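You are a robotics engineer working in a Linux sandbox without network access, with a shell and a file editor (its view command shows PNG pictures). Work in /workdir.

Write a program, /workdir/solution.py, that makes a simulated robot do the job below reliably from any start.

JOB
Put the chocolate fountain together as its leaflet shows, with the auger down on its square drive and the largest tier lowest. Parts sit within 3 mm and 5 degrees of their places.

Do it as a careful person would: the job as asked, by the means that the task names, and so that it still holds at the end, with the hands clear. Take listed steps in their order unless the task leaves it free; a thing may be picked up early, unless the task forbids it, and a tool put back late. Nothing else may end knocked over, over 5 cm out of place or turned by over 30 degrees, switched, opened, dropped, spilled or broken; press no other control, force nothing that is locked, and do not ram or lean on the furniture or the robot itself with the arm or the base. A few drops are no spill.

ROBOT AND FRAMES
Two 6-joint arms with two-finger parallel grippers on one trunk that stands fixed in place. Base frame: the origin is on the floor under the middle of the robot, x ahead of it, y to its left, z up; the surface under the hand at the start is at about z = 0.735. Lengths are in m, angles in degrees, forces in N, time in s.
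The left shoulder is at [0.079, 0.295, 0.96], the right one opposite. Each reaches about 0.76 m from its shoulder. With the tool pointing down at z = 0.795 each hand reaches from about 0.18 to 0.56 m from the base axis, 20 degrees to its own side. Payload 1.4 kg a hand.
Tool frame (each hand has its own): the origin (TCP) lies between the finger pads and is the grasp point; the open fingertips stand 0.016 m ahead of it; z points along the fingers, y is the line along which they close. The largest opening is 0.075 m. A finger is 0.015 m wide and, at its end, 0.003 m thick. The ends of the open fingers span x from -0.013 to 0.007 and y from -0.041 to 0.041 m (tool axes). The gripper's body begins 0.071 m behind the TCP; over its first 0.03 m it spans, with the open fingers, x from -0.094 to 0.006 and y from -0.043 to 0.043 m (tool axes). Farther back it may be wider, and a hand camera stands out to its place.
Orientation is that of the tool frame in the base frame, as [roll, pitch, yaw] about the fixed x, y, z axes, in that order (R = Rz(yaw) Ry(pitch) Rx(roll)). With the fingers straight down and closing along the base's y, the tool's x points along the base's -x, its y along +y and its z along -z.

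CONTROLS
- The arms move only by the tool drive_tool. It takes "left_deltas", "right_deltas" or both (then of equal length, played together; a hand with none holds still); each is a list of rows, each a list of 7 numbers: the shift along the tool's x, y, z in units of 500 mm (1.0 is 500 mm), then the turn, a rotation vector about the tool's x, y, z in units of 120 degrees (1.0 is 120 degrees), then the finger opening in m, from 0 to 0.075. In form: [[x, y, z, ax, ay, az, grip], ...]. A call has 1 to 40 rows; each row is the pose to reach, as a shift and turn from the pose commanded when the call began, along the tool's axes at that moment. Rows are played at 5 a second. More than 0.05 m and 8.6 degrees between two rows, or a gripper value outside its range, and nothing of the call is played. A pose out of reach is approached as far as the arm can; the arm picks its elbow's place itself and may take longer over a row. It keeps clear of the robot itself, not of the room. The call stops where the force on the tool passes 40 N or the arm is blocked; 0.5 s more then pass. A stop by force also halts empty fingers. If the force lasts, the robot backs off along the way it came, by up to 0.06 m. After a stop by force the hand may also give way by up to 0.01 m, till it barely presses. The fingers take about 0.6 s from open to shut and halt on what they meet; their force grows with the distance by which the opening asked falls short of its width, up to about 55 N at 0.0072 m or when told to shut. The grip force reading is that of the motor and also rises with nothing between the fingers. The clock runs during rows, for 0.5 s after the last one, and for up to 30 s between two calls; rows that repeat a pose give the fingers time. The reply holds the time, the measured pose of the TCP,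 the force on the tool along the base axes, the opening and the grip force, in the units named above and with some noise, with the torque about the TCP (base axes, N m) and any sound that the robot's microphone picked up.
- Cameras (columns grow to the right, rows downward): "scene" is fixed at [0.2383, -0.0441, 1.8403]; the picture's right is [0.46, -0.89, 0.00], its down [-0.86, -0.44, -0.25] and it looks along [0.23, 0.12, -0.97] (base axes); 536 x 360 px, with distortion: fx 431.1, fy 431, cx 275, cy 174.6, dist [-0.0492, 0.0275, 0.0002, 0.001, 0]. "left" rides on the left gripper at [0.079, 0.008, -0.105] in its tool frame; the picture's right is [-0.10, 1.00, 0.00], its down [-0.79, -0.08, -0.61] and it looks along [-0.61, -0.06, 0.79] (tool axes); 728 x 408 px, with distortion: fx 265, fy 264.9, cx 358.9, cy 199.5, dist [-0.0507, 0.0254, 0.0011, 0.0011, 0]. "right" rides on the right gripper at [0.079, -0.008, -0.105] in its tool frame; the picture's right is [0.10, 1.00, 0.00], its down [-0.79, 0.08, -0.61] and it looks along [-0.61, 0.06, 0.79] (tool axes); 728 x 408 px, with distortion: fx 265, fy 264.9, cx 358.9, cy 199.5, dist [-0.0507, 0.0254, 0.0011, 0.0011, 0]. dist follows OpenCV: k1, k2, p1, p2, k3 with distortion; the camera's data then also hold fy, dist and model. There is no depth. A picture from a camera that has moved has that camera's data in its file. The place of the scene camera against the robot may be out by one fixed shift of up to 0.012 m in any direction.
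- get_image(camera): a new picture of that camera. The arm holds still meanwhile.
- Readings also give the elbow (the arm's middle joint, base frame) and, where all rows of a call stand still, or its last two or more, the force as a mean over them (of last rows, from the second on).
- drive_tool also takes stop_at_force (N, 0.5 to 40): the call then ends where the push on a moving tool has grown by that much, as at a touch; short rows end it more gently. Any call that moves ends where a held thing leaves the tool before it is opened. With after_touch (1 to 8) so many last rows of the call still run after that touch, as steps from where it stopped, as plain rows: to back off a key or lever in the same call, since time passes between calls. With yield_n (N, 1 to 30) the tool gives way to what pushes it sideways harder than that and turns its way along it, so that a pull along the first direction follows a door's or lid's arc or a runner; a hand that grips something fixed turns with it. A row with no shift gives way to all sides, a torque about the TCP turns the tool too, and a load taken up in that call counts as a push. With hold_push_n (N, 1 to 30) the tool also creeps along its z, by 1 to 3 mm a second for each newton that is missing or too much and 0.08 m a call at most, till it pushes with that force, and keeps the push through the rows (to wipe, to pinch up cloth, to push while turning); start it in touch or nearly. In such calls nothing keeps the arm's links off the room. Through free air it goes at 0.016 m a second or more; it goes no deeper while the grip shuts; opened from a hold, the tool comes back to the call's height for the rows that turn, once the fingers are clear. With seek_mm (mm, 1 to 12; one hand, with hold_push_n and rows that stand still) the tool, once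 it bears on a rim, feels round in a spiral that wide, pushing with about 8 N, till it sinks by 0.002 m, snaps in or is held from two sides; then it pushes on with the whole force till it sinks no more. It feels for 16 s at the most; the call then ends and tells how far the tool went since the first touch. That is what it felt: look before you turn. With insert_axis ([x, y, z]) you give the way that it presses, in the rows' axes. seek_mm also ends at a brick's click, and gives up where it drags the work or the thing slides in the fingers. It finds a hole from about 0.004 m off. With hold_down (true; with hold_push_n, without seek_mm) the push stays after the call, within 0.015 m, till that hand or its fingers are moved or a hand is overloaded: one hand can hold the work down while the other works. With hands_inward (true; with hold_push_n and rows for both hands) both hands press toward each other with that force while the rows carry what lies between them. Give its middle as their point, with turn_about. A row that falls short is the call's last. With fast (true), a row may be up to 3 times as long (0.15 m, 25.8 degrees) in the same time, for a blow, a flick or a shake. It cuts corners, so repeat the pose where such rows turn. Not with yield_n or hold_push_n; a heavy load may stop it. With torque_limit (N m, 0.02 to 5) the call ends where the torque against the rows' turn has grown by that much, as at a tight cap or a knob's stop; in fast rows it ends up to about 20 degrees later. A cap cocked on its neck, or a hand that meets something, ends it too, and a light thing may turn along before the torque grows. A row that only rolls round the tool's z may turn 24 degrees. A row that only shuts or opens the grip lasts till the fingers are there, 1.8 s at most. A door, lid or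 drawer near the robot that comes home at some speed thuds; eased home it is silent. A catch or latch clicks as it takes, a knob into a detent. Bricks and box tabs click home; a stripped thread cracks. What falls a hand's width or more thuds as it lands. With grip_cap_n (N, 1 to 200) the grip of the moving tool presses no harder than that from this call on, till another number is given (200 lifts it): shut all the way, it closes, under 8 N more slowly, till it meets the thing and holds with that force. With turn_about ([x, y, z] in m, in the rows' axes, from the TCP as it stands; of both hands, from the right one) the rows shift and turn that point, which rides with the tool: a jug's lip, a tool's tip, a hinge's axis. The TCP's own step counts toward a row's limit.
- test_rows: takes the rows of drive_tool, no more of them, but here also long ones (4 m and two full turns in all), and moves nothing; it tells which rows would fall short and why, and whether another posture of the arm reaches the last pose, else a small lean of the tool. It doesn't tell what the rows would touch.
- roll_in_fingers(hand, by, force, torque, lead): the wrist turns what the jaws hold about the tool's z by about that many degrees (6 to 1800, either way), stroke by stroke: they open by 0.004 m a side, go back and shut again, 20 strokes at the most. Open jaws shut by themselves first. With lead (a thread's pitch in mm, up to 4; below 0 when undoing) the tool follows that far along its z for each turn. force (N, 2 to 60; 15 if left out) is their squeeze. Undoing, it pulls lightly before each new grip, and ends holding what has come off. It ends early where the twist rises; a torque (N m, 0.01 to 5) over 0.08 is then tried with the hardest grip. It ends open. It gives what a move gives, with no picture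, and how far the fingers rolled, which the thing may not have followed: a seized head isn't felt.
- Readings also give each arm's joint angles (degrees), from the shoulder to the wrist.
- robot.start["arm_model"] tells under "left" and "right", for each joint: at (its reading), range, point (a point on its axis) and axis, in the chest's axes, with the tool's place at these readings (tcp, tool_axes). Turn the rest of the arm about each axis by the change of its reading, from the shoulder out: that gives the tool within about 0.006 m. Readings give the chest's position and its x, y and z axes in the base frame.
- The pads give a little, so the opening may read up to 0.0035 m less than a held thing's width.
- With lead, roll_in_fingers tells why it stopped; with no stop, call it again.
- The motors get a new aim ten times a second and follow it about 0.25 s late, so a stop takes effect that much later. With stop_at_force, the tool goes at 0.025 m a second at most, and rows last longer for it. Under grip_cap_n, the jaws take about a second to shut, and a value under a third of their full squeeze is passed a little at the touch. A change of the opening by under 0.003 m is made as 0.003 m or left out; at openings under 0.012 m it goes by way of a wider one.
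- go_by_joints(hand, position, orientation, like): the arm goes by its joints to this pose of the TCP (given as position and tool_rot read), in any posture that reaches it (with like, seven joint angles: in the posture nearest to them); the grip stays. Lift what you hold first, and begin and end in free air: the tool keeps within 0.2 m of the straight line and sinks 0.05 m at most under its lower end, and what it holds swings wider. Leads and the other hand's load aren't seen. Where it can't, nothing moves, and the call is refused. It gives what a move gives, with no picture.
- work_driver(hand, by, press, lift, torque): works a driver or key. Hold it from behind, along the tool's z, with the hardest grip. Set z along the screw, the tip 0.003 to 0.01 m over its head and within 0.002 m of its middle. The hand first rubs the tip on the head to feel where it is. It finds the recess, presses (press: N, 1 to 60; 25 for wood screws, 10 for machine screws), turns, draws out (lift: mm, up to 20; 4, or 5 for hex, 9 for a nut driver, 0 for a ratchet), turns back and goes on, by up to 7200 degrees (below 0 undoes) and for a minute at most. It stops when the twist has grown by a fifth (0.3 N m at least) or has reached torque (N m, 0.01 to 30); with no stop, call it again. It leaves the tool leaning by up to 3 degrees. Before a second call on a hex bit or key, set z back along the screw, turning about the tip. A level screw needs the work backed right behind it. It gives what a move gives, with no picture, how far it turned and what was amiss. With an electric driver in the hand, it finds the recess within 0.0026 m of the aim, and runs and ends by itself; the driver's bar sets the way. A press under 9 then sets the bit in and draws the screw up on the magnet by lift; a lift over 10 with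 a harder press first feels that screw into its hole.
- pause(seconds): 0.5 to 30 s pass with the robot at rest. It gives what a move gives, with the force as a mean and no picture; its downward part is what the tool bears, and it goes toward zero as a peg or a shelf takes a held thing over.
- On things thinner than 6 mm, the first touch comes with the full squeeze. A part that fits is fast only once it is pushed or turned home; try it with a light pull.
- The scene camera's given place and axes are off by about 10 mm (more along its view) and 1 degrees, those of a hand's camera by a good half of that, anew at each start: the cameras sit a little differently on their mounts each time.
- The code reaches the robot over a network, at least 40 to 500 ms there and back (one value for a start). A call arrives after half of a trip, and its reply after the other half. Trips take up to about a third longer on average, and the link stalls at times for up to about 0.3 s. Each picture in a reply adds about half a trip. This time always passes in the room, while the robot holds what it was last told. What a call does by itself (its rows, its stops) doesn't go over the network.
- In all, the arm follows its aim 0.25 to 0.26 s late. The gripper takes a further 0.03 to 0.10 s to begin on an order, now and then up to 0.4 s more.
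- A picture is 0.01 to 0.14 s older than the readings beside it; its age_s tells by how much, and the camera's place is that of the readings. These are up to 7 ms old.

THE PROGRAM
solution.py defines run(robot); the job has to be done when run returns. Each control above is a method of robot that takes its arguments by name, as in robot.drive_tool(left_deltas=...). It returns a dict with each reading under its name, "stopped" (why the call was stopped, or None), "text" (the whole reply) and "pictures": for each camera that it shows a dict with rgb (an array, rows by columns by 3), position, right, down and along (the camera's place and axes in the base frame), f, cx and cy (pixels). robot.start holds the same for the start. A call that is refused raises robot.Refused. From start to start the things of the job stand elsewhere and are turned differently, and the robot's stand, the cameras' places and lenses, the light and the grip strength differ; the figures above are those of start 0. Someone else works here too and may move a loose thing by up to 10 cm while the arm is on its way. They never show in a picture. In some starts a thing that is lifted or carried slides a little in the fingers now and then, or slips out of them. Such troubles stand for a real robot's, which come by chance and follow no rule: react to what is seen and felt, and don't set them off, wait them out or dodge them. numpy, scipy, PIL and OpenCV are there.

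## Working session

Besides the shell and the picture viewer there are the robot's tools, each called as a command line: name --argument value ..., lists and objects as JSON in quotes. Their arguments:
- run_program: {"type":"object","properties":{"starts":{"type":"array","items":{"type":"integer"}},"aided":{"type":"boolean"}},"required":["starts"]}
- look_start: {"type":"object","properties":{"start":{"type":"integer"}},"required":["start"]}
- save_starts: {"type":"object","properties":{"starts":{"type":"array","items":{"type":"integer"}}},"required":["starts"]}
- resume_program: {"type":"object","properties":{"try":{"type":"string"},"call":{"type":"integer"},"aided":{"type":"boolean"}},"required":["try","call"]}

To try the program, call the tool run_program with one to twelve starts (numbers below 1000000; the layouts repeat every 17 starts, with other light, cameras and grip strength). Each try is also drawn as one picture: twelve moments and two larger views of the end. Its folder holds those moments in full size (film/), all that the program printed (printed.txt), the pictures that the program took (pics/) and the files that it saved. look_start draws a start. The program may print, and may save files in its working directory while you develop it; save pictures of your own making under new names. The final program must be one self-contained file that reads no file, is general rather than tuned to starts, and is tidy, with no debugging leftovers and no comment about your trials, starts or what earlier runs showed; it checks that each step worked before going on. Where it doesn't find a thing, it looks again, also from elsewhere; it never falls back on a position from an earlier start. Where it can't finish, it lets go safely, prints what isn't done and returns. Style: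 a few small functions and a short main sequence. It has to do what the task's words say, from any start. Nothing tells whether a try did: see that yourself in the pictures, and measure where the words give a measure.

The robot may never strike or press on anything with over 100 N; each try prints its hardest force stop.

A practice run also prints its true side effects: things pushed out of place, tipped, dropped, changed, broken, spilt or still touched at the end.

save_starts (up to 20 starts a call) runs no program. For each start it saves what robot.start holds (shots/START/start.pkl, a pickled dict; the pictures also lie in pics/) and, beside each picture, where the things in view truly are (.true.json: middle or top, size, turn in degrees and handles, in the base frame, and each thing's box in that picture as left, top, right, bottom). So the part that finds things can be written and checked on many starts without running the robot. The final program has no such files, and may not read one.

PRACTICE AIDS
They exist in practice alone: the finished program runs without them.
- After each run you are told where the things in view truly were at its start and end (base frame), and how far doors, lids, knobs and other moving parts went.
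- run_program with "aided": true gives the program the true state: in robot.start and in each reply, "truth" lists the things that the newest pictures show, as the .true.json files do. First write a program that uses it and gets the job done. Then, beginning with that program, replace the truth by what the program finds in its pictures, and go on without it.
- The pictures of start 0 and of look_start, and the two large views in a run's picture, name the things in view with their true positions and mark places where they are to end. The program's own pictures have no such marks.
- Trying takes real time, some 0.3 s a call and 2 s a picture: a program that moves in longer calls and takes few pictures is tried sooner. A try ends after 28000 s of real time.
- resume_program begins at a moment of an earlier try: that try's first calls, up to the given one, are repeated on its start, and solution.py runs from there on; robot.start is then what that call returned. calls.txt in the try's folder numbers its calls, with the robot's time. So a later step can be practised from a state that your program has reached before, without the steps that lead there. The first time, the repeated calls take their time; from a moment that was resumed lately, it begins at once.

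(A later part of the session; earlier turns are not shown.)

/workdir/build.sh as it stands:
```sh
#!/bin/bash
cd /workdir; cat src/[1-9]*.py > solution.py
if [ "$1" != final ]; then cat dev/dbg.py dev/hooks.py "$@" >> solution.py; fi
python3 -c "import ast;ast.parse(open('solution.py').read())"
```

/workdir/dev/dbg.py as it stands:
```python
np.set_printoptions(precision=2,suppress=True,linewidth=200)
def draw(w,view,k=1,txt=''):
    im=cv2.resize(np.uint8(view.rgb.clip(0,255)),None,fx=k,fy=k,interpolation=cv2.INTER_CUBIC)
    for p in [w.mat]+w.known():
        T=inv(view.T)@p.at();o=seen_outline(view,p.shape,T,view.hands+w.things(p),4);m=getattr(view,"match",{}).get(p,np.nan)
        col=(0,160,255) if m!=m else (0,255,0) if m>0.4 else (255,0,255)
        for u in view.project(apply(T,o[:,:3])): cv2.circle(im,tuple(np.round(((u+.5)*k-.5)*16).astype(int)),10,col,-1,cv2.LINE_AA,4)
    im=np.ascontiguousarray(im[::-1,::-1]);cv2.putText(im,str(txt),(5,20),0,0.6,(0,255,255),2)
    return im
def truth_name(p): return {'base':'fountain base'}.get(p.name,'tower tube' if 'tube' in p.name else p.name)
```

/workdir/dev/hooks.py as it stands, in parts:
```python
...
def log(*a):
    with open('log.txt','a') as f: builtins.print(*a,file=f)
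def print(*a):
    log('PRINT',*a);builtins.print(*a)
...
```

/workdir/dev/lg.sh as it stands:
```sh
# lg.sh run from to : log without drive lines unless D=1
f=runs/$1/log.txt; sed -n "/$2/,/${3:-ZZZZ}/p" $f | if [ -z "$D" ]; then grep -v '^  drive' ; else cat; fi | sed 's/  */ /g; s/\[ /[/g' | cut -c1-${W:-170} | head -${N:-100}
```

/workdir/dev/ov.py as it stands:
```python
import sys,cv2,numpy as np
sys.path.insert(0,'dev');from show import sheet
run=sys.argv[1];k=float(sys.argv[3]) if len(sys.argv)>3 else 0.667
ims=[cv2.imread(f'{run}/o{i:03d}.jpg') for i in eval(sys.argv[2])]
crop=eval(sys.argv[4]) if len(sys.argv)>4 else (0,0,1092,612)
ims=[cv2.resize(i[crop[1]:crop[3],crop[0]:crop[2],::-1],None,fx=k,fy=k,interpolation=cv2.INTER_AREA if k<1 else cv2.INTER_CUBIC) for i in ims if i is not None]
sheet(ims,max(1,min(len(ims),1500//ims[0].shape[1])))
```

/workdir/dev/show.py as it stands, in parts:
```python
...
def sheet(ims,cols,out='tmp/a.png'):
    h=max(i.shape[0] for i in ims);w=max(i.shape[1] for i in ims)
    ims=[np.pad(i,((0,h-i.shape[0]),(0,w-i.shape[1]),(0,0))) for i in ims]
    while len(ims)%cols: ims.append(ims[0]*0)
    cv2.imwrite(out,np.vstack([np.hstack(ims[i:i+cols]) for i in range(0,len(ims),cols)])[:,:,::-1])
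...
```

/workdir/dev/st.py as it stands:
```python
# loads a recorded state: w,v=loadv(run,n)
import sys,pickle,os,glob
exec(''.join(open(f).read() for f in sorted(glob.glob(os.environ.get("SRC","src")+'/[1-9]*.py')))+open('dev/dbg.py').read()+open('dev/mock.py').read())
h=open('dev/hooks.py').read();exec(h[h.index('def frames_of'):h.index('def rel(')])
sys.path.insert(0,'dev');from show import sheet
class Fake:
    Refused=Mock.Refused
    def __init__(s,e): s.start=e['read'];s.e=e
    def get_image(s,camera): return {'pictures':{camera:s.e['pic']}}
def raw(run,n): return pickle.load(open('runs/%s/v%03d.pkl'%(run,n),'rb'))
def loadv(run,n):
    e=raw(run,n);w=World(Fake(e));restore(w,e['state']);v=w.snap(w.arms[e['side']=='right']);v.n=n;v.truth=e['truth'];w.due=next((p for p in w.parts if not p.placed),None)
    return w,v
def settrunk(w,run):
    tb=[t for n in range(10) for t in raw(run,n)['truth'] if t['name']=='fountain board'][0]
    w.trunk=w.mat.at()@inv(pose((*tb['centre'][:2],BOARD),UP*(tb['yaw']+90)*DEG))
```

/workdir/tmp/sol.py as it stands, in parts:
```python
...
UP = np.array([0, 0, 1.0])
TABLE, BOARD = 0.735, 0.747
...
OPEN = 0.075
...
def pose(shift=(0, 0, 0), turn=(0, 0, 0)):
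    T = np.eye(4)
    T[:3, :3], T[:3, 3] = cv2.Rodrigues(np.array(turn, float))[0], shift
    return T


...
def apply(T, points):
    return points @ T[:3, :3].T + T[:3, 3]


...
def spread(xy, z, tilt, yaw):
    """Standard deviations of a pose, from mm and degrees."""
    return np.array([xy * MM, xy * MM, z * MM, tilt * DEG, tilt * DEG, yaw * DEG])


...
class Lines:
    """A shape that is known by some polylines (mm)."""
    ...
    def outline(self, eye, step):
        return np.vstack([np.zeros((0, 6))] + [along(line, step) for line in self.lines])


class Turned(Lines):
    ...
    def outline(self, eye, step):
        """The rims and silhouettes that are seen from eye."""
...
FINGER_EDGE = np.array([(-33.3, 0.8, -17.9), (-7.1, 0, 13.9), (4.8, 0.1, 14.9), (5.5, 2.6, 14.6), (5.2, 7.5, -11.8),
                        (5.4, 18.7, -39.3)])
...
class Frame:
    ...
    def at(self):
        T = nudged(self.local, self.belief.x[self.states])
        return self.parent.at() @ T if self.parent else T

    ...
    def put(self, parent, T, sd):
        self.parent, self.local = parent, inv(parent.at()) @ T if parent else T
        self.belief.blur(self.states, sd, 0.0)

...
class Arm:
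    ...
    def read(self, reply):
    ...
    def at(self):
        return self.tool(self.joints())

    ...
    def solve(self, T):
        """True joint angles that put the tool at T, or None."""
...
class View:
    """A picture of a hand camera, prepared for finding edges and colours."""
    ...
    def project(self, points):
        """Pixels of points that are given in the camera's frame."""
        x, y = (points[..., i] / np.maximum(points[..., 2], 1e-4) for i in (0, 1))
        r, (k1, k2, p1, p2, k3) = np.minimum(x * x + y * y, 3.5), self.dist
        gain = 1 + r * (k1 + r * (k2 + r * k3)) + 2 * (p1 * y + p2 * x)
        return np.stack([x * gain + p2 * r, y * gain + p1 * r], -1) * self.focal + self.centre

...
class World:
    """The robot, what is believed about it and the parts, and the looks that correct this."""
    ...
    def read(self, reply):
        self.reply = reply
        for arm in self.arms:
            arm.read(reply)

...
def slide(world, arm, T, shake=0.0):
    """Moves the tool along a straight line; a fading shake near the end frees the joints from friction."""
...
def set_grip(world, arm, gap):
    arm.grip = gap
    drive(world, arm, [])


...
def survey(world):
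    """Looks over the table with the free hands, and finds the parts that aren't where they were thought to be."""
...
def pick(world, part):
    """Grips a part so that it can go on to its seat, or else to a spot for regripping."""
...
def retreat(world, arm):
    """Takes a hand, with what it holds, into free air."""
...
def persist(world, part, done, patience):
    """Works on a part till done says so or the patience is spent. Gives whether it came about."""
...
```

```bash
cd /workdir && grep -B4 -A3 -E 'PRINT' runs/016_start55/log.txt | sed 's/  */ /g' | cut -c1-330; grep -h ' = survey' runs/016_start55/log.txt | cut -c1-500
```

```text
 TRUTH basin (0.365, 0.335, 0.763) 0 0
 drive l t75/143 [333 346 834] e [2.1 1.6 3.3] L [0. 0. 0.] F [ 0 -1 1] g63.0/0 
 TRUTH basin (0.348, 0.289, 0.763) 0 0
 look 10 l c25 basi:7 uppe:76 mat:95 d [-0. -0. -0.2]
PRINT basin: it is no longer where it was
SURVEY c25 rt145
 drive l t79/148 [261 427 983] e [ 0.2 -1.9 -1.6] L [0. 0. 0.] F [ 0 1 -1] g75.0/0 
 drive l t83/152 [ 384 181 1053] e [2.7 4.1 0.7] L [0. 0. 0.] F [-3 0 -2] g75.0/0 
--
 look 23 l c54 base:78 basi:91 auge:80 uppe:96 d [ 0.1 -0.1 0.1] basin@[-17.1 270.9 -50.3] t[0.1 0.2] dh[-0.2 0.1 -0.2 -0.2 0.1]
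 TRUTH basin (0.34, 0.289, 0.763) 0 0
 drive l t142/227 [309 278 831] e L [0. 0. 0.] F [ 1 1 -1] g62.6/0 
 drive l t142/227 [309 278 831] e [ 0.1 -0.4 -1.1] L [0. 0. 0.] F [ 1 1 -1] g62.6/0 
PRINT basin: it slipped out of the fingers
SURVEY c56 rt227
 drive l t146/230 [345 434 987] e [-0.9 0.3 0.6] L [0. 0. 0.] F [-1 -1 -1] g74.6/0 
 drive l t149/233 [394 172 998] e [1.3 0.6 1.1] L [0. 0. 0.] F [1 0 0] g74.6/0 
--
 = plan ('right', 'tilts', [59, 60], 'q', [array([-16., 14., 138., 6., 34., -63.]), array([ 41., 14., 138., -28., 69., -13.])], 'cost 1.4', '')
 TRUTH large tier (0.39, -0.27, 0.763) 0 0
 drive r t528/837 [ 375 -268 892] e L [0. 0. 0.] F [0 0 0] g64.9/0 
 drive r t528/837 [ 375 -268 892] e [ 51.1 -267.3 -136.4] L [0. 0. 0.] F [0 0 0] g64.9/0 
PRINT large tier: it slipped out of the fingers
SURVEY c238 rt837
 drive r t532/840 [ 301 -440 1057] e [ 1.3 0.5 -2.9] L [0. 0. 0.] F [1 1 1] g64.9/0 
 drive l t535/843 [333 391 976] e [ 1.9 -0.6 1.7] L [0. 0. 0.] F [0 0 0] g75.0/0 
--
 look 99 r c267 base:85 basi:81 auge:71 lowe:77 larg:87 medi:89 mat:56 d [-0.4 0.3 -0.1] large tier@[ 40.2 -287.1 -90. ] t[ 0. -0.3] dh[ 0.5 0. 0.2 0.2 -0.1]
 TRUTH large tier (0.39, -0.272, 0.763) 0 0
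 drive r t596/921 [ 365 -289 840] e L [0. 0. 0.] F [0 1 0] g64.9/0 
 drive r t596/921 [ 365 -289 840] e [ 1.8 -1.5 -0.7] L [0. 0. 0.] F [0 1 0] g64.9/0 
PRINT large tier: it slipped out of the fingers
SURVEY c269 rt921
 drive r t599/924 [ 302 -437 1059] e [ 2.4 3.5 -1.5] L [0. 0. 0.] F [ 0 1 -2] g64.9/0 
 drive l t603/926 [291 437 995] e [ 5.3 -0.4 -1.2] L [0. 0. 0.] F [ 0 -1 0] g75.0/0 
 = survey [('base', [0.329, 0.008, 0.778], 0), ('basin', [0.334, 0.345, 0.763], 0), ('auger', [0.376, 0.122, 0.833], 0), ('lower tube', [0.158, 0.185, 0.777], 0), ('large tier', [0.373, -0.279, 0.763], 0), ('middle tube', [0.196, 0.323, 0.777], 0), ('medium tier', [0.242, -0.176, 0.763], 0), ('upper tube', [0.378, 0.184, 0.777], 0), ('small tier', [0.234, -0.367, 0.763], 1), ('crown', [0.367, -0.155, 0.759], 0)]
 = survey [('base', [0.328, 0.008, 0.778], 0), ('basin', [0.311, 0.279, 0.763], 0), ('auger', [0.376, 0.122, 0.833], 0), ('lower tube', [0.157, 0.186, 0.777], 0), ('large tier', [0.373, -0.279, 0.763], 0), ('middle tube', [0.196, 0.323, 0.777], 0), ('medium tier', [0.242, -0.176, 0.763], 0), ('upper tube', [0.379, 0.184, 0.777], 0), ('small tier', [0.234, -0.367, 0.763], 0), ('crown', [0.367, -0.155, 0.759], 0)]
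 = survey [('base', [0.328, 0.008, 0.778], 0), ('basin', [0.303, 0.278, 0.763], 0), ('auger', [0.376, 0.122, 0.833], 0), ('lower tube', [0.157, 0.186, 0.777], 0), ('large tier', [0.373, -0.278, 0.763], 0), ('middle tube', [0.196, 0.323, 0.777], 0), ('medium tier', [0.242, -0.176, 0.763], 0), ('upper tube', [0.379, 0.184, 0.777], 0), ('small tier', [0.234, -0.367, 0.763], 0), ('crown', [0.367, -0.155, 0.759], 0)]
 = survey [('base', [0.328, 0.008, 0.778], 0), ('large tier', [0.368, -0.279, 0.763], 0), ('middle tube', [0.196, 0.323, 0.777], 0), ('medium tier', [0.242, -0.176, 0.763], 0), ('upper tube', [0.378, 0.184, 0.777], 0), ('small tier', [0.235, -0.367, 0.763], 0), ('crown', [0.367, -0.154, 0.759], 0)]
 = survey [('base', [0.328, 0.008, 0.778], 0), ('large tier', [0.369, -0.281, 0.763], 0), ('middle tube', [0.196, 0.323, 0.777], 0), ('medium tier', [0.242, -0.176, 0.763], 0), ('upper tube', [0.378, 0.184, 0.777], 0), ('small tier', [0.235, -0.367, 0.763], 0), ('crown', [0.367, -0.154, 0.759], 0)]
```

```bash
cd /workdir && for r in 014_start59 014_start52 014_start62; do echo == $r; grep -B7 -E 'PRINT.*longer' runs/$r/log.txt | grep -v '^  drive\|^PLAN' | sed 's/  */ /g' | cut -c1-200; done; grep 'TRUTH large' runs/014_start59/log.txt; grep -o "('large tier'[^)]*)" runs/014_start59/log.txt
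```

```text
== 014_start59
 = set_down lower tube@[-0.2 0.3 0.2] t[-0.5 -0.1]
PICK large tier c177 rt824
 = plan ('right', 'tilts', [53, 63], 'q', [array([ 7., 49., 95., -9., 120., 24.]), array([ 36., 36., 106., -23., 95., 3.])], 'cost 1.7', '')
 look 62 r c180 larg:34 d [0. 0. 0.]
PRINT large tier: it is no longer where it was
--
 = plan ('right', 'tilts', [59, 63], 'q', [array([-10., 50., 100., -21., 56., -20.]), array([ 36., 36., 106., -24., 95., 3.])], 'cost 2.0', '')
 look 73 r c204 basi:80 auge:32 larg:75 crow:52 mat:85 d [-0.5 0.9 -1.6]
 look 74 r c207 base:61 basi:27 auge:38 larg:29 crow:46 mat:63 d [-0.1 0.3 0. ]
PRINT large tier: it is no longer where it was
--
 = survey [('base', [0.536, 0.031, 0.778], 0), ('large tier', [0.618, -0.294, 0.765], 14), ('middle tube', [0.366, 0.267, 0.777], 0), ('medium tier', [0.396, -0.089, 0.763], 0), ('upper tube', [0.371,
PICK large tier c230 rt982
 = plan ('right', 'tilts', [49, 63], 'q', [array([ -5., 47., 96., -8., 71., -16.]), array([ 36., 36., 106., -24., 95., 3.])], 'cost 1.5', '')
 look 85 r c232 basi:63 larg:19 mat:94 d [-0. 1.4 0.4]
PRINT large tier: it is no longer where it was
--
 = survey [('base', [0.536, 0.031, 0.778], 0), ('large tier', [0.623, -0.297, 0.761], 2), ('middle tube', [0.366, 0.268, 0.777], 0), ('medium tier', [0.395, -0.089, 0.763], 0), ('upper tube', [0.372, 
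PICK large tier c254 rt1055
 = plan ('right', 'tilts', [58, 60], 'q', [array([ -8., 49., 101., -21., 58., -22.]), array([ 36., 36., 103., -19., 95., 3.])], 'cost 2.2', '')
 look 96 r c256 basi:76 auge:28 larg:27 crow:49 mat:85 d [-0.4 -0.2 -0.8]
PRINT large tier: it is no longer where it was
--
 = survey [('base', [0.536, 0.031, 0.778], 0), ('large tier', [0.618, -0.292, 0.768], 9), ('middle tube', [0.366, 0.267, 0.777], 0), ('medium tier', [0.396, -0.089, 0.763], 0), ('upper tube', [0.372, 
PICK large tier c278 rt1131
 = plan ('right', 'tilts', [54, 63], 'q', [array([ -5., 46., 103., -19., 69., -14.]), array([ 36., 36., 106., -24., 95., 3.])], 'cost 1.6', '')
 look 107 r c280 basi:52 larg:17 mat:93 d [-0.6 0.7 -0.8]
PRINT large tier: it is no longer where it was
--
 = survey [('base', [0.536, 0.031, 0.778], 0), ('large tier', [0.624, -0.298, 0.761], 10), ('middle tube', [0.366, 0.267, 0.777], 0), ('medium tier', [0.396, -0.089, 0.763], 0), ('upper tube', [0.372,
PICK large tier c302 rt1202
 = plan ('right', 'tilts', [54, 63], 'q', [array([ -7., 48., 100., -17., 67., -13.]), array([ 36., 36., 106., -24., 95., 3.])], 'cost 1.7', '')
 look 118 r c304 basi:66 larg:29 mat:85 d [-0.1 0.1 -0.1]
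PRINT large tier: it is no longer where it was
== 014_start52
 = plan ('right', 'tilts', [35, 35], 'q', [array([ 2., 12., 148., -15., 91., 2.]), array([40., 22., 83., 40., 88., -3.])], 'cost 1.7', '')
 TRUTH small tier (0.448, -0.31, 0.763) 0 0
 TRUTH small tier (0.454, -0.312, 0.763) 0 0
 look 106 r c314 base:94 basi:79 larg:80 medi:73 smal:11 crow:82 mat:92 d [-0.1 -0.1 0.1]
PRINT small tier: it is no longer where it was
== 014_start62
 = plan ('left', 'tilts', [40, 40], 'q', [array([ 3., 8., 151., -15., 73., -21.]), array([ 35., 19., 103., 19., 88., -2.])], 'cost 1.5', '')
 TRUTH tower tube (0.313, 0.204, 0.777) 0 0
 TRUTH tower tube (0.311, 0.203, 0.777) 0 0
 look 65 l c194 base:82 basi:67 lowe:90 larg:87 midd:4 smal:92 crow:91 mat:97 d [-0.2 -0.9 -0. ]
PRINT middle tube: it is no longer where it was
      TRUTH large tier (0.618, -0.305, 0.763) 3 0
      TRUTH large tier (0.536, 0.026, 0.853) 0 0
('large tier', [0.622, -0.298, 0.763], 10)
('large tier', [0.622, -0.298, 0.763], 10)
('large tier', [0.624, -0.299, 0.762], 5)
('large tier', [0.618, -0.294, 0.765], 14)
('large tier', [0.623, -0.297, 0.761], 2)
('large tier', [0.618, -0.292, 0.768], 9)
('large tier', [0.624, -0.298, 0.761], 10)
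('large tier', [0.622, -0.298, 0.763], 5)
```

```bash
cd /workdir && python3 dev/ov.py runs/014_start59 "[62,73,74,96,118,129]" 0.667
```

```text
(no output)
```

View /workdir/tmp/a.png

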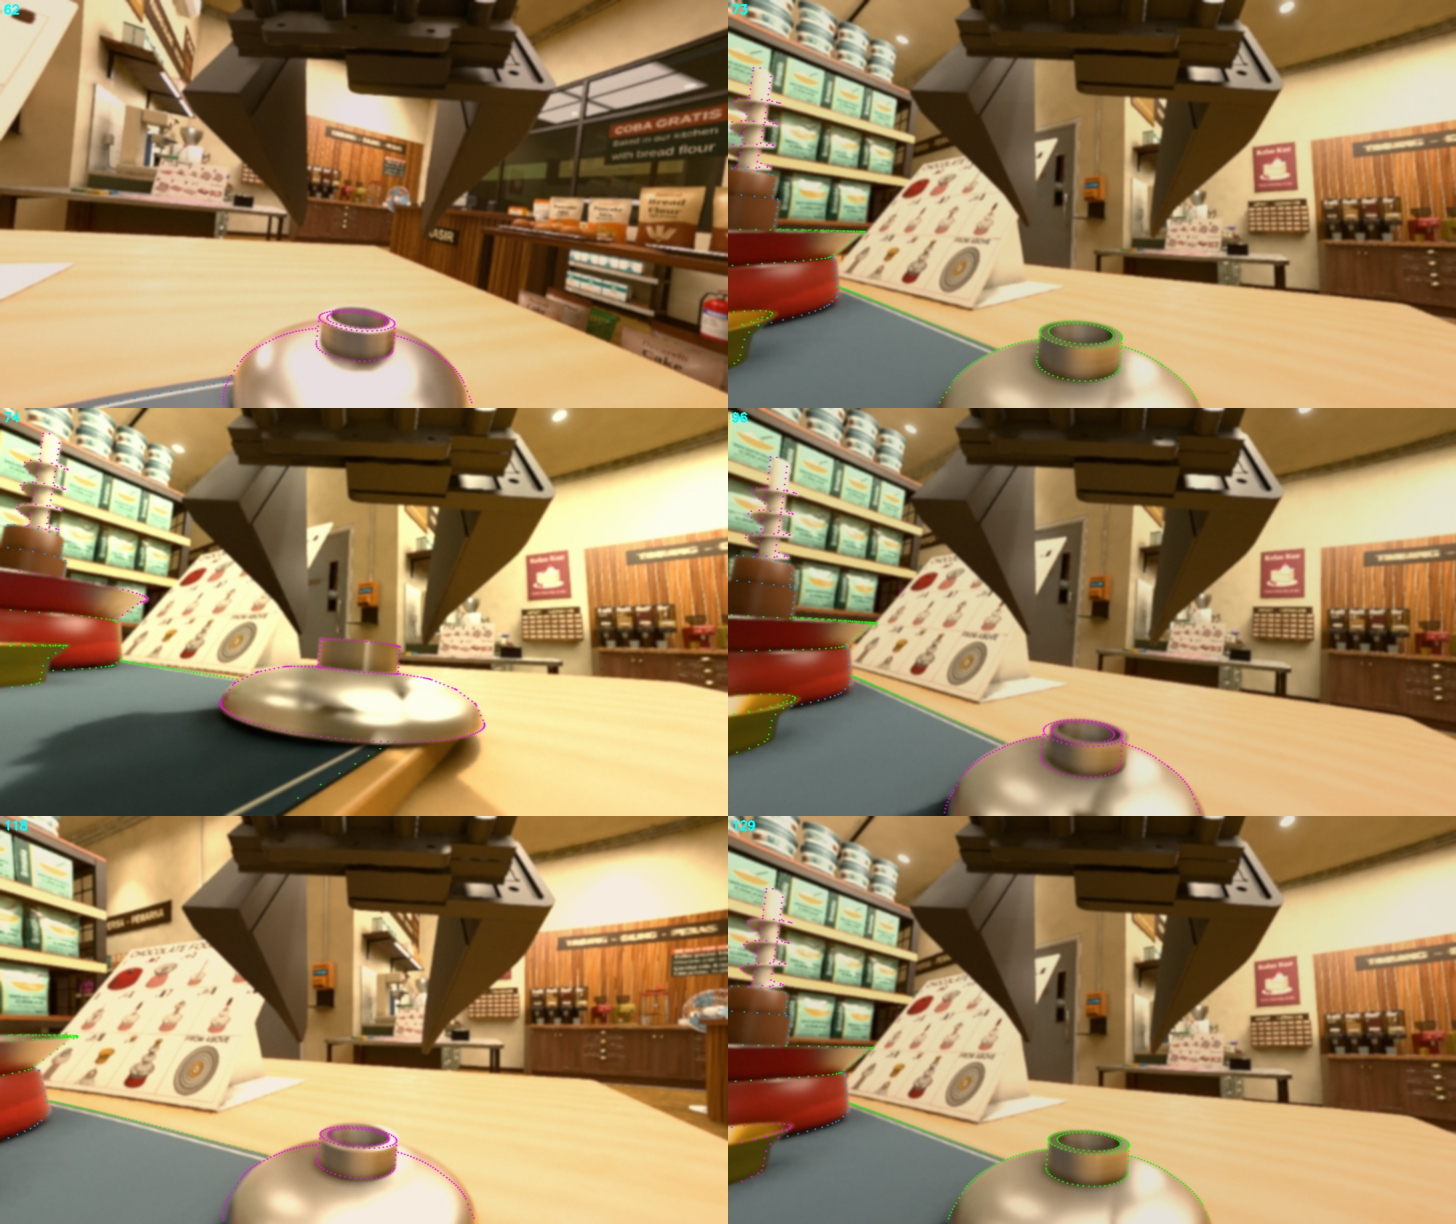

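```bash
cd /workdir && cat > dev/exp2.py <<'E'
def run(robot):
    try:
        world=World(robot);rng=np.random.default_rng(int(abs(robot.start['left_wrist_force'][0])*100+robot.start['pictures']['scene']['rgb'].sum()%1000))
        world.due=world.basin;persist(world,world.basin,seated,30);world.drive_turn=0.0
        for part in [world.parts[i] for i in (9,3,8,6,2)]:
            try:
                world.due=part
                for a in world.arms: retreat(world,a)
                pick(world,part);arm=part.parent;h=rng.uniform(0.04,0.15)
                for k in range(20):
                    T=pose(UP*h+rng.normal(size=3)*(0.03,0.03,0)*(h>0.08))@arm.at()
                    if arm.solve(T) is not None: break
                    h*=0.9
                slide(world,arm,pose(UP*min(h,0.06))@arm.at());slide(world,arm,T)
                log('DROP',part.name,round(h,3));arm.held=None;part.put(None,pose((*part.at()[:2,3],BOARD)),np.zeros(6));part.known=False;set_grip(world,arm,OPEN)
            except Trouble as t: log('TROUBLE',t)
        for a in world.arms: retreat(world,a)
        survey(world)
    except Exception: log(traceback.format_exc())
E
./build.sh dev/exp2.py
```

```text
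(no output)
```

run_program --starts '[68,69,70,74,75,77,80,83]' --aided true

```text
start 68: the program ran to its end; ended at 287 s after 141 calls; force stops 0; side effects: none; picture: runs/017_start68/film.png
truly, at the start (base frame, m): fountain base middle [0.53, 0.081, 0.787], turned -91.0 degrees; tower tube middle [0.489, 0.283, 0.777], turned -163.0 degrees; basin middle [0.571, 0.432, 0.763], turned 11.0 degrees; tower tube middle [0.564, 0.289, 0.777], turned 94.0 degrees; auger middle [0.562, 0.205, 0.833], turned -91.0 degrees; medium tier middle [0.363, 0.029, 0.763], turned 93.0 degrees; large tier middle [0.563, -0.281, 0.763], turned 157.0 degrees; tower tube middle [0.416, 0.204, 0.777], turned -156.0 degrees; crown middle [0.399, -0.199, 0.759], turned -15.0 degrees; small tier middle [0.374, -0.295, 0.763], turned 19.0 degrees; fountain board middle [0.47, 0.082, 0.753], turned -91.0 degrees
truly, at the end (base frame, m): fountain base middle [0.53, 0.081, 0.787], turned -91.0 degrees; tower tube middle [0.489, 0.283, 0.777], turned -163.0 degrees; basin middle [0.53, 0.081, 0.813], turned -72.0 degrees; tower tube middle [0.564, 0.289, 0.777], turned 94.0 degrees; auger middle [0.586, 0.203, 0.847], turned -93.0 degrees; medium tier middle [0.363, 0.048, 0.763], turned 93.0 degrees; large tier middle [0.563, -0.281, 0.763], turned 157.0 degrees; tower tube middle [0.357, 0.148, 0.768], turned 129.0 degrees; crown middle [0.373, -0.199, 0.759], turned -15.0 degrees; small tier middle [0.36, -0.343, 0.751], turned 6.0 degrees

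start 69: the program ran to its end; ended at 278 s after 136 calls; force stops 0; side effects: none; picture: runs/017_start69/film.png
truly, at the start (base frame, m): fountain base middle [0.433, 0.007, 0.787], turned -89.0 degrees; tower tube middle [0.257, 0.284, 0.777], turned 150.0 degrees; basin middle [0.433, 0.378, 0.763], turned -82.0 degrees; tower tube middle [0.296, 0.148, 0.777], turned 5.0 degrees; auger middle [0.462, 0.132, 0.833], turned -89.0 degrees; medium tier middle [0.307, -0.147, 0.763], turned -21.0 degrees; large tier middle [0.535, -0.308, 0.763], turned 70.0 degrees; tower tube middle [0.45, 0.239, 0.777], turned 173.0 degrees; crown middle [0.437, -0.134, 0.759], turned 166.0 degrees; small tier middle [0.391, -0.29, 0.763], turned -104.0 degrees; fountain board middle [0.373, 0.006, 0.753], turned -89.0 degrees; fountain leaflet middle [0.699, 0.061, 0.868], turned -102.0 degrees
truly, at the end (base frame, m): fountain base middle [0.433, 0.007, 0.787], turned -89.0 degrees; tower tube middle [0.257, 0.284, 0.777], turned 150.0 degrees; basin middle [0.433, 0.007, 0.813], turned -152.0 degrees; tower tube middle [0.298, 0.169, 0.777], turned 5.0 degrees; auger middle [0.341, 0.141, 0.759], turned 97.0 degrees; medium tier middle [0.304, -0.148, 0.763], turned -21.0 degrees; large tier middle [0.535, -0.308, 0.763], turned 70.0 degrees; tower tube middle [0.45, 0.239, 0.777], turned 173.0 degrees; crown middle [0.461, -0.145, 0.759], turned 166.0 degrees; small tier middle [0.374, -0.276, 0.763], turned -104.0 degrees; fountain board middle [0.373, 0.006, 0.753], turned -89.0 degrees

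start 70: the program ran to its end; ended at 275 s after 137 calls; force stops 0; side effects: none; picture: runs/017_start70/film.png
truly, at the start (base frame, m): fountain base middle [0.386, 0.03, 0.787], turned -90.0 degrees; tower tube middle [0.222, 0.17, 0.777], turned 77.0 degrees; basin middle [0.387, 0.305, 0.763], turned -90.0 degrees; tower tube middle [0.193, 0.051, 0.777], turned -19.0 degrees; auger middle [0.416, 0.155, 0.833], turned -90.0 degrees; medium tier middle [0.289, -0.156, 0.763], turned -91.0 degrees; large tier middle [0.399, -0.308, 0.763], turned -18.0 degrees; tower tube middle [0.34, 0.146, 0.777], turned 142.0 degrees; crown middle [0.39, -0.163, 0.759], turned -15.0 degrees; small tier middle [0.259, -0.27, 0.763], turned -90.0 degrees; fountain board middle [0.326, 0.03, 0.753], turned -90.0 degrees; fountain leaflet middle [0.622, 0.017, 0.868], turned -85.0 degrees
truly, at the end (base frame, m): fountain base middle [0.386, 0.03, 0.787], turned -90.0 degrees; tower tube middle [0.193, 0.174, 0.777], turned 77.0 degrees; basin middle [0.385, 0.029, 0.813], turned -130.0 degrees; auger middle [0.371, 0.013, 0.836], turned -17.0 degrees; medium tier middle [0.286, -0.129, 0.763], turned -91.0 degrees; large tier middle [0.399, -0.308, 0.763], turned -18.0 degrees; tower tube middle [0.34, 0.146, 0.777], turned 142.0 degrees; crown middle [0.367, -0.183, 0.759], turned -15.0 degrees; small tier middle [0.258, -0.27, 0.763], turned -90.0 degrees; fountain board middle [0.326, 0.03, 0.753], turned -90.0 degrees; fountain leaflet middle [0.622, 0.017, 0.868], turned -85.0 degrees

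start 74: the program ran to its end; ended at 308 s after 133 calls; force stops 0; side effects: none; picture: runs/017_start74/film.png
truly, at the start (base frame, m): fountain base middle [0.406, 0.012, 0.787], turned -170.0 degrees; tower tube middle [0.381, 0.342, 0.777], turned -11.0 degrees; basin middle [0.535, 0.25, 0.763], turned -90.0 degrees; tower tube middle [0.39, 0.212, 0.777], turned -90.0 degrees; auger middle [0.565, 0.1, 0.833], turned -90.0 degrees; medium tier middle [0.411, -0.183, 0.763], turned 162.0 degrees; large tier middle [0.558, -0.363, 0.763], turned -147.0 degrees; tower tube middle [0.36, 0.135, 0.777], turned -73.0 degrees; crown middle [0.539, -0.137, 0.759], turned 170.0 degrees; small tier middle [0.41, -0.325, 0.763], turned -90.0 degrees; fountain board middle [0.475, -0.025, 0.753], turned -90.0 degrees
truly, at the end (base frame, m): fountain base middle [0.406, 0.012, 0.787], turned -170.0 degrees; tower tube middle [0.381, 0.342, 0.777], turned -11.0 degrees; basin middle [0.406, 0.012, 0.813], turned -139.0 degrees; tower tube middle [0.383, 0.224, 0.777], turned -85.0 degrees; auger middle [0.552, 0.148, 0.833], turned -90.0 degrees; medium tier middle [0.384, -0.162, 0.763], turned 161.0 degrees; large tier middle [0.558, -0.363, 0.763], turned -147.0 degrees; tower tube middle [0.36, 0.135, 0.777], turned -73.0 degrees; crown middle [0.548, -0.179, 0.759], turned 170.0 degrees; small tier middle [0.35, -0.282, 0.763], turned -97.0 degrees; fountain board middle [0.475, -0.025, 0.753], turned -90.0 degrees

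start 75: the program ran to its end; ended at 287 s after 138 calls; force stops 0; side effects: none; picture: runs/017_start75/film.png
truly, at the start (base frame, m): fountain base middle [0.385, 0.025, 0.787], turned -90.0 degrees; tower tube middle [0.263, 0.027, 0.777], turned -159.0 degrees; basin middle [0.385, 0.3, 0.763], turned -90.0 degrees; tower tube middle [0.226, 0.097, 0.777], turned 78.0 degrees; auger middle [0.415, 0.15, 0.833], turned -90.0 degrees; medium tier middle [0.275, -0.145, 0.763], turned -90.0 degrees; large tier middle [0.403, -0.267, 0.763], turned -90.0 degrees; tower tube middle [0.234, 0.381, 0.777], turned 31.0 degrees; crown middle [0.391, -0.12, 0.759], turned 23.0 degrees; small tier middle [0.26, -0.323, 0.763], turned 130.0 degrees; fountain board middle [0.325, 0.025, 0.753], turned -90.0 degrees; fountain leaflet middle [0.645, 0.09, 0.868], turned -89.0 degrees
truly, at the end (base frame, m): fountain base middle [0.385, 0.025, 0.787], turned -90.0 degrees; tower tube middle [0.263, 0.027, 0.777], turned -159.0 degrees; basin middle [0.385, 0.024, 0.813], turned -130.0 degrees; tower tube middle [0.219, 0.143, 0.777], turned 79.0 degrees; auger middle [0.469, 0.117, 0.833], turned -90.0 degrees; medium tier middle [0.264, -0.14, 0.763], turned -90.0 degrees; large tier middle [0.403, -0.267, 0.763], turned -90.0 degrees; tower tube middle [0.234, 0.381, 0.777], turned 31.0 degrees; crown middle [0.415, -0.12, 0.759], turned 30.0 degrees; small tier middle [0.26, -0.323, 0.763], turned 130.0 degrees; fountain board middle [0.325, 0.025, 0.753], turned -90.0 degrees

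start 77: the program ran to its end; ended at 288 s after 137 calls; force stops 0; side effects: none; picture: runs/017_start77/film.png
truly, at the start (base frame, m): fountain base middle [0.381, -0.086, 0.787], turned -90.0 degrees; tower tube middle [0.232, 0.277, 0.777], turned -124.0 degrees; basin middle [0.425, 0.276, 0.763], turned -116.0 degrees; tower tube middle [0.197, 0.092, 0.777], turned -146.0 degrees; auger middle [0.412, 0.039, 0.833], turned -90.0 degrees; medium tier middle [0.27, -0.255, 0.763], turned -90.0 degrees; large tier middle [0.4, -0.361, 0.763], turned -90.0 degrees; tower tube middle [0.234, 0.02, 0.777], turned 146.0 degrees; crown middle [0.44, -0.208, 0.759], turned -84.0 degrees; small tier middle [0.272, -0.4, 0.763], turned -99.0 degrees; fountain board middle [0.321, -0.085, 0.753], turned -90.0 degrees; fountain leaflet middle [0.636, -0.107, 0.868], turned -84.0 degrees
truly, at the end (base frame, m): fountain base middle [0.381, -0.086, 0.787], turned -90.0 degrees; tower tube middle [0.232, 0.277, 0.777], turned -124.0 degrees; basin middle [0.38, -0.086, 0.813], turned -176.0 degrees; tower tube middle [0.197, 0.092, 0.777], turned -146.0 degrees; auger middle [0.387, 0.038, 0.847], turned -91.0 degrees; medium tier middle [0.253, -0.236, 0.763], turned -90.0 degrees; large tier middle [0.4, -0.361, 0.763], turned -90.0 degrees; tower tube middle [0.233, 0.019, 0.777], turned 145.0 degrees; crown middle [0.494, -0.186, 0.757], turned 177.0 degrees; small tier middle [0.276, -0.428, 0.763], turned -99.0 degrees; fountain board middle [0.321, -0.085, 0.753], turned -90.0 degrees; fountain leaflet middle [0.636, -0.107, 0.868], turned -84.0 degrees

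start 80: the program ran to its end; ended at 288 s after 135 calls; force stops 0; side effects: none; picture: runs/017_start80/film.png
truly, at the start (base frame, m): fountain base middle [0.432, 0.044, 0.787], turned -89.0 degrees; tower tube middle [0.269, 0.38, 0.777], turned -56.0 degrees; basin middle [0.434, 0.382, 0.763], turned -108.0 degrees; tower tube middle [0.259, 0.128, 0.777], turned -154.0 degrees; auger middle [0.46, 0.169, 0.833], turned -89.0 degrees; medium tier middle [0.31, -0.136, 0.763], turned -145.0 degrees; large tier middle [0.462, -0.313, 0.763], turned 111.0 degrees; tower tube middle [0.422, -0.087, 0.777], turned -133.0 degrees; crown middle [0.3, 0.005, 0.759], turned -53.0 degrees; small tier middle [0.289, -0.289, 0.763], turned 17.0 degrees; fountain board middle [0.372, 0.043, 0.753], turned -89.0 degrees; fountain leaflet middle [0.684, 0.049, 0.868], turned -87.0 degrees
truly, at the end (base frame, m): fountain base middle [0.432, 0.044, 0.787], turned -89.0 degrees; tower tube middle [0.269, 0.38, 0.777], turned -56.0 degrees; basin middle [0.432, 0.044, 0.813], turned 171.0 degrees; tower tube middle [0.259, 0.128, 0.777], turned -154.0 degrees; auger middle [0.431, 0.218, 0.833], turned -89.0 degrees; medium tier middle [0.297, -0.143, 0.763], turned -145.0 degrees; large tier middle [0.462, -0.313, 0.763], turned 111.0 degrees; tower tube middle [0.426, -0.06, 0.777], turned -129.0 degrees; crown middle [0.284, 0.024, 0.759], turned -53.0 degrees; small tier middle [0.305, -0.388, 0.751], turned 15.0 degrees; fountain board middle [0.372, 0.043, 0.753], turned -89.0 degrees

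start 83: the program ran to its end; ended at 578 s after 274 calls; force stops 0; side effects: none; picture: runs/017_start83/film.png
truly, at the start (base frame, m): fountain base middle [0.485, -0.025, 0.787], turned -90.0 degrees; tower tube middle [0.46, 0.093, 0.777], turned -46.0 degrees; basin middle [0.552, 0.301, 0.763], turned -93.0 degrees; tower tube middle [0.288, 0.035, 0.777], turned 69.0 degrees; auger middle [0.515, 0.1, 0.833], turned -90.0 degrees; medium tier middle [0.333, -0.248, 0.763], turned 127.0 degrees; large tier middle [0.563, -0.34, 0.763], turned 91.0 degrees; tower tube middle [0.296, 0.182, 0.777], turned -126.0 degrees; crown middle [0.49, -0.177, 0.759], turned -79.0 degrees; small tier middle [0.352, -0.081, 0.763], turned -92.0 degrees; fountain board middle [0.425, -0.025, 0.753], turned -90.0 degrees; fountain leaflet middle [0.717, -0.04, 0.868], turned -88.0 degrees
truly, at the end (base frame, m): fountain base middle [0.485, -0.025, 0.787], turned -90.0 degrees; tower tube middle [0.46, 0.093, 0.777], turned -46.0 degrees; basin middle [0.485, -0.026, 0.813], turned -149.0 degrees; tower tube middle [0.288, 0.035, 0.777], turned 69.0 degrees; auger middle [0.515, 0.1, 0.833], turned -88.0 degrees; medium tier middle [0.334, -0.313, 0.763], turned 127.0 degrees; large tier middle [0.563, -0.34, 0.763], turned 91.0 degrees; tower tube middle [0.294, 0.18, 0.777], turned -127.0 degrees; crown middle [0.478, -0.129, 0.771], turned -61.0 degrees; small tier middle [0.381, -0.125, 0.763], turned -125.0 degrees; fountain board middle [0.425, -0.025, 0.753], turned -90.0 degrees
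basin: it is no longer where it was
basin: the fingers missed it
basin: the fingers missed it
basin: the fingers missed it
```

```bash
cd /workdir && for d in runs/017*; do echo $d $(grep -hE 'DROP|TROUBLE|Error' $d/log.txt | tr '\n' ' '); done; cat > tmp/a.py <<'E'
exec(open('dev/st.py').read())
ims=[]
for d in sorted(glob.glob('runs/017*')):
    run=d[5:];N=len(glob.glob(d+'/v*.pkl'));T={}
    for n in range(N-10,N):
        for t in raw(run,n)['truth']:
            if t['tilt']>3 and 'leaflet' not in t['name']: T[t['name'],tuple(np.round(t['centre'],2))]=t['centre'],t['tilt']
    print(run,N,[(k[0],*v) for k,v in T.items()])
    f=sorted(glob.glob(d+'/film/*'))[-1];ims.append(cv2.resize(cv2.imread(f)[:,:,::-1],(500,375),interpolation=cv2.INTER_AREA))
print(sorted(glob.glob(d+'/film/*'))[-4:])
sheet(ims,3)
E
python3 tmp/a.py
```

```text
runs/017_start68 DROP crown 0.114 DROP lower tube 0.123 DROP small tier 0.097 DROP medium tier 0.14 DROP auger 0.051
runs/017_start69 DROP crown 0.099 DROP lower tube 0.116 DROP small tier 0.094 DROP medium tier 0.043 DROP auger 0.122
runs/017_start70 DROP crown 0.134 DROP lower tube 0.091 DROP small tier 0.047 DROP medium tier 0.127 DROP auger 0.114
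runs/017_start74 DROP crown 0.112 DROP lower tube 0.101 TROUBLE it is no longer where it was DROP medium tier 0.08 DROP auger 0.101
runs/017_start75 DROP crown 0.142 DROP lower tube 0.115 DROP small tier 0.077 DROP medium tier 0.099 DROP auger 0.086
runs/017_start77 DROP crown 0.14 DROP lower tube 0.056 DROP small tier 0.116 DROP medium tier 0.141 DROP auger 0.079
runs/017_start80 DROP crown 0.117 DROP lower tube 0.134 DROP small tier 0.104 DROP medium tier 0.086 DROP auger 0.125
runs/017_start83 DROP crown 0.086 DROP lower tube 0.054 DROP small tier 0.142 DROP medium tier 0.081 TROUBLE the fingers missed it
017_start68 48 [('auger', [0.586, 0.203, 0.847], 17), ('tower tube', [0.357, 0.148, 0.768], 90)]
017_start69 48 [('auger', [0.341, 0.141, 0.759], 90)]
017_start70 48 [('auger', [0.371, 0.013, 0.836], 95)]
017_start74 47 []
017_start75 48 []
017_start77 48 [('auger', [0.387, 0.038, 0.847], 17), ('crown', [0.494, -0.186, 0.757], 159)]
017_start80 48 []
017_start83 97 [('crown', [0.478, -0.129, 0.771], 73), ('small tier', [0.381, -0.125, 0.763], 180)]
['runs/017_start83/film/08_317s.png', 'runs/017_start83/film/09_395s.png', 'runs/017_start83/film/10_489s.png', 'runs/017_start83/film/11_578s.png']
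```

```bash
cd /workdir && D=1 N=75 W=200 bash dev/lg.sh 017_start83 SURVEY | grep -v 'g7[45]' | cut -c1-420; python3 dev/ov.py runs/017_start83 "[10,21,22,33,34,46,57,58,59]" 0.45
```

```text
SURVEY c0 rt0
 TRUTH fountain base (0.485, -0.025, 0.787) 0 -90.0
 TRUTH tower tube (0.46, 0.093, 0.777) 0 0
 TRUTH basin (0.552, 0.301, 0.763) 0 0
 TRUTH tower tube (0.288, 0.035, 0.777) 0 0
 TRUTH auger (0.515, 0.1, 0.833) 0 -90.0
 TRUTH medium tier (0.333, -0.248, 0.763) 0 0
 TRUTH large tier (0.563, -0.34, 0.763) 0 0
 TRUTH tower tube (0.296, 0.182, 0.777) 0 0
 TRUTH crown (0.49, -0.177, 0.759) 0 0
 TRUTH small tier (0.352, -0.081, 0.763) 0 0
 = survey [('base', [0.484, -0.024, 0.778], 0), ('basin', [0.555, 0.3, 0.762], 1), ('auger', [0.515, 0.1, 0.833], 0), ('lower tube', [0.296, 0.18, 0.777], 0), ('large tier', [0.561, -0.34, 0.763], 1),
PICK basin c22 rt113
PLAN basin c22 rt118
 = plan ('left', 'tilts', [35, 35], 'q', [array([-1., 42., 102., 1., 84., -9.]), array([35., 45., 83., 19., 76., -21.])], 'cost 2.9', '')
 drive l t64/135 [550 300 833] e [1.1 -0.8 5.1] L [0. 0. 0.] F [0 0 0] g62.9/0 
 look 10 l c25 basi:48 mat:0 d [8.1 -2.8 5.1]
 drive l t67/139 [548 300 782] e [0.2 -1.1 1.8] L [0. 0. 0.] F [1 0 0] g62.9/0 
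 look 11 l c27 basi:33 mat:81 d [0.6 -0. 1.3]
PRINT basin: it is no longer where it was
 drive l t71/143 [545 300 858] e [-2.8 0.1 -5.5] L [0. 0. 0.] F [0 1 -1] g62.9/0 
SURVEY c28 rt143
 = survey [('base', [0.483, -0.025, 0.779], 0), ('basin', [0.551, 0.302, 0.763], 0), ('auger', [0.515, 0.101, 0.832], 1), ('lower tube', [0.295, 0.181, 0.777], 0), ('large tier', [0.561, -0.34, 0.763]
PICK basin c49 rt187
PLAN basin c49 rt189
 = plan ('left', 'tilts', [35, 35], 'q', [array([-0., 40., 106., -0., 90., -0.]), array([35., 43., 85., 20., 76., -21.])], 'cost 2.7', '')
 drive l t121/197 [546 299 831] e [0.9 -2.3 1.6] L [0. 0. 0.] F [0 0 1] g62.9/0 
 look 22 l c52 basi:64 mat:98 d [3.5 2. 0.3]
 drive l t124/201 [545 301 782] e [0.2 -0.7 1. ] L [0. 0. 0.] F [0 0 0] g62.9/0 
 look 23 l c54 basi:53 mat:86 d [2.1 1. -0. ]
 drive l t127/204 [544 302 770] e [-0.4 0. 1.2] L [0. 0. 0.] F [-1 0 1] g62.9/0 
 TRUTH basin (0.562, 0.299, 0.763) 0 0
 drive l t128/206 [540 302 768] e L [0. 0. 0.] F [-1 0 1] g0.0/45 
 drive l t130/207 [542 302 769] e L [0. 0. 0.] F [0 0 1] g62.9/0 
PRINT basin: the fingers missed it
 drive l t132/209 [538 302 842] e [-3.2 -0.1 -6.3] L [0. 0. 0.] F [0 0 0] g62.9/0 
SURVEY c58 rt209
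 = survey [('base', [0.484, -0.025, 0.778], 0), ('basin', [0.563, 0.3, 0.763], 0), ('auger', [0.514, 0.1, 0.833], 0), ('lower tube', [0.295, 0.18, 0.777], 0), ('large tier', [0.561, -0.34, 0.763], 0),
PICK basin c79 rt253[ WARN:0@0.017] global loadsave.cpp:275 findDecoder imread_('runs/017_start83/o021.jpg'): can't open/read file: check file path/integrity
[ WARN:0@0.022] global loadsave.cpp:275 findDecoder imread_('runs/017_start83/o033.jpg'): can't open/read file: check file path/integrity
[ WARN:0@0.031] global loadsave.cpp:275 findDecoder imread_('runs/017_start83/o057.jpg'): can't open/read file: check file path/integrity
```

View /workdir/tmp/a.png

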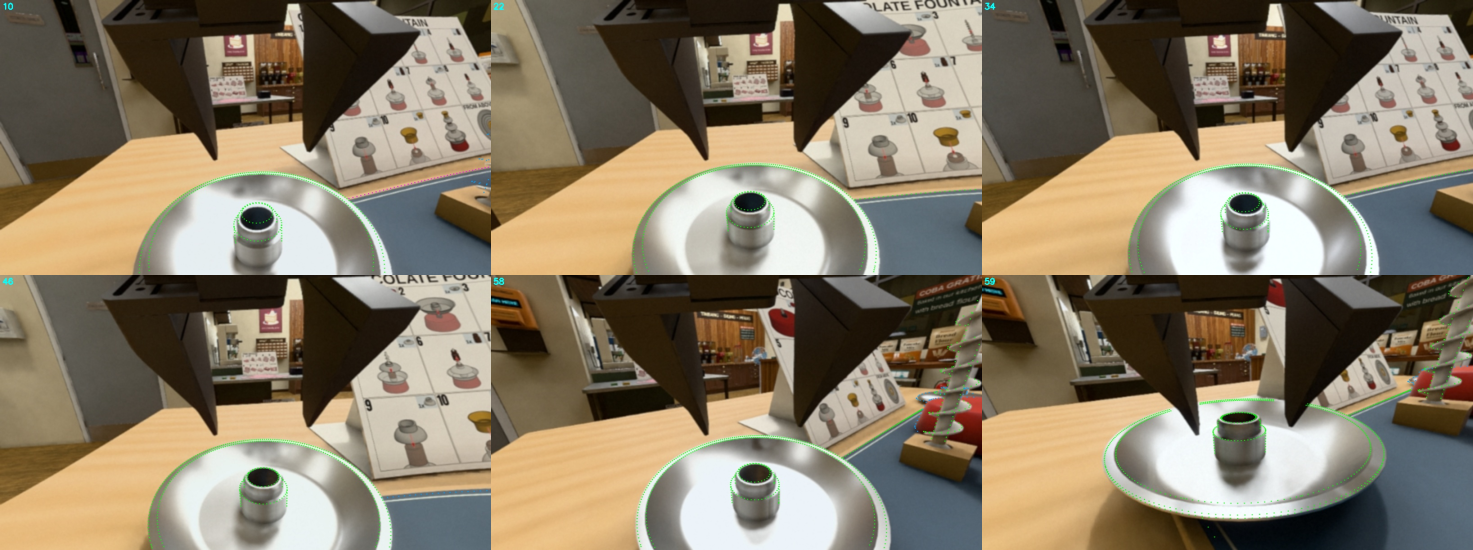

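```bash
cd /workdir && export OMP_NUM_THREADS=1 OPENBLAS_NUM_THREADS=1; cat > tmp/a.py <<'E'
exec(open('dev/st.py').read())
for d in sorted(glob.glob('runs/01[47]*')):
    run=d[5:];w,v=loadv(run,46);o=run+' '
    for a,n in zip(w.arms,(0,5)):
        e=raw(run,n);p=e['pic'];r=e['read'];s=a.side
        Tt=pose(r[s+'_position'],Rotation.from_euler('xyz',r[s+'_tool_rot'],degrees=True).as_rotvec());C=np.eye(4);C[:3]=np.c_[p['right'],p['down'],p['along'],p['position']]
        o+='%s f%.0f c%.0f,%.0f | '%((w.belief.x[a.camera.states]/spread(1,1,1,1)).round(1),p['f'],p['cx'],p['cy'])
    print(o)
ims=[]
for run,n in (('017_start83',1),('017_start83',23),('017_start83',6),('017_start80',1)):
    w,v=loadv(run,46 if n<10 else n);e=raw(run,n);a=w.arms[e['side']=='right'];v=View(a,e['pic'],e['read']);gap=e['read'][a.side+'_finger_gap']
    F=Lines(*((FINGER_EDGE + (0, gap*500, 0)) * (1, side, 1) for side in (1, -1)));T=inv(a.camera.at())@a.at()
    im=cv2.resize(np.uint8(v.image.clip(0,255)),None,fx=2,fy=2,interpolation=cv2.INTER_CUBIC)
    for u in v.project(apply(T,F.outline(None,0.002)[:,:3])): cv2.circle(im,tuple(np.round(u*2+.5).astype(int)),1,(0,255,0),-1)
    ims.append(np.ascontiguousarray(im[::-1,::-1][:560,360:1100]))
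sheet(ims,2)
E
python3 tmp/a.py
```

```text
014_start36 [ 5.4 -3.   1.4 -0.  -0.4  0.4] f265 c359,200 | [ 2.1 -2.6 -3.  -0.2  0.2 -0.5] f265 c359,200 | 
014_start50 [ 3.5  1.1 11.5 -0.4 -0.1 -0. ] f265 c359,200 | [-0.3 -4.7 -1.8 -0.3 -0.2  0.8] f265 c359,200 | 
014_start51 [ 1.5  6.2 -8.6  0.4  0.3 -0.1] f265 c359,200 | [-3.3  3.  11.8 -0.2  0.  -0. ] f265 c359,200 | 
014_start52 [ 1.2 -5.6  2.5 -0.1  0.4  0.6] f265 c359,200 | [-1.4  0.9 -4.6 -0.1 -0.2  0.6] f265 c359,200 | 
014_start55 [ 3.7 -2.3  5.9 -0.1 -0.2  0.1] f265 c359,200 | [ 8.8 -6.3 -0.7 -0.1  0.  -0. ] f265 c359,200 | 
014_start59 [ 2.2  4.1 -9.  -0.1 -0.5  0.2] f265 c359,200 | [-3.2 -0.1 -2.5  0.6  0.1 -0.1] f265 c359,200 | 
014_start60 [-1.9 -5.5  8.1  0.4 -0.1 -0.8] f265 c359,200 | [-1.7  8.1  0.5  0.3 -0.1  0.2] f265 c359,200 | 
014_start62 [  1.2   1.4 -11.    0.    0.3   0. ] f265 c359,200 | [ -6.    0.2 -13.9   0.1   0.1  -0.2] f265 c359,200 | 
014_start63 [ 4.5 -2.5  3.8 -0.4 -0.1 -0.1] f265 c359,200 | [ 0.7  1.4  3.3  0.2 -0.  -0.3] f265 c359,200 | 
014_start64 [ 3.  -6.7  7.1 -0.7 -0.1 -0.3] f265 c359,200 | [ 1.6  0.5  5.  -0.2  0.4  0.2] f265 c359,200 | 
014_start66 [-1.  -1.   8.9 -0.1  0.3  0.4] f265 c359,200 | [-3.4 -5.2 -5.9  0.2  0.3  0.7] f265 c359,200 | 
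014_start67 [ -6.8  -6.2 -11.6   0.4   0.9  -0.4] f265 c359,200 | [-3.3 -2.6  5.2 -0.   0.   0.3] f265 c359,200 | 
017_start68 [ 0.4  3.8 -1.9  0.1 -0.5 -0.1] f265 c359,200 | [-2.6  0.  -7.4 -0.1  0.3 -0.2] f265 c359,200 | 
017_start69 [ 5.3  2.2  2.4 -1.3  0.3  0.2] f265 c359,200 | [-4.3 -6.1 -1.6  0.2  0.  -1.1] f265 c359,200 | 
017_start70 [ 3.7  2.  -3.9  0.3  0.1 -0. ] f265 c359,200 | [ 6.  -3.2 -1.2 -0.3  0.2 -0.6] f265 c359,200 | 
017_start74 [ 2.6  2.8 -4.  -0.4 -0.2  0.1] f265 c359,200 | [-1.3  2.  -7.6  0.4  0.5  0.1] f265 c359,200 | 
017_start75 [ 3.5 -3.5 -1.1 -0.3  0.4 -0.3] f265 c359,200 | [ 0.6  0.4  3.9  0.3  0.4 -0.1] f265 c359,200 | 
017_start77 [-1.5  1.8 -1.2  0.1 -0.4 -0.1] f265 c359,200 | [ 8.1  0.9 -5.2 -0.3 -0.1 -0.2] f265 c359,200 | 
017_start80 [ 3.2  3.6  1.9 -0.2 -0.4 -0.5] f265 c359,200 | [ 1.8  0.   0.5 -0.3 -0.1  0.2] f265 c359,200 | 
017_start83 [ 3.7 -3.8  1.1 -0.9  0.9 -0.5] f265 c359,200 | [ 6.1  0.4  2.9 -0.  -0.5  0.3] f265 c359,200 | 
```

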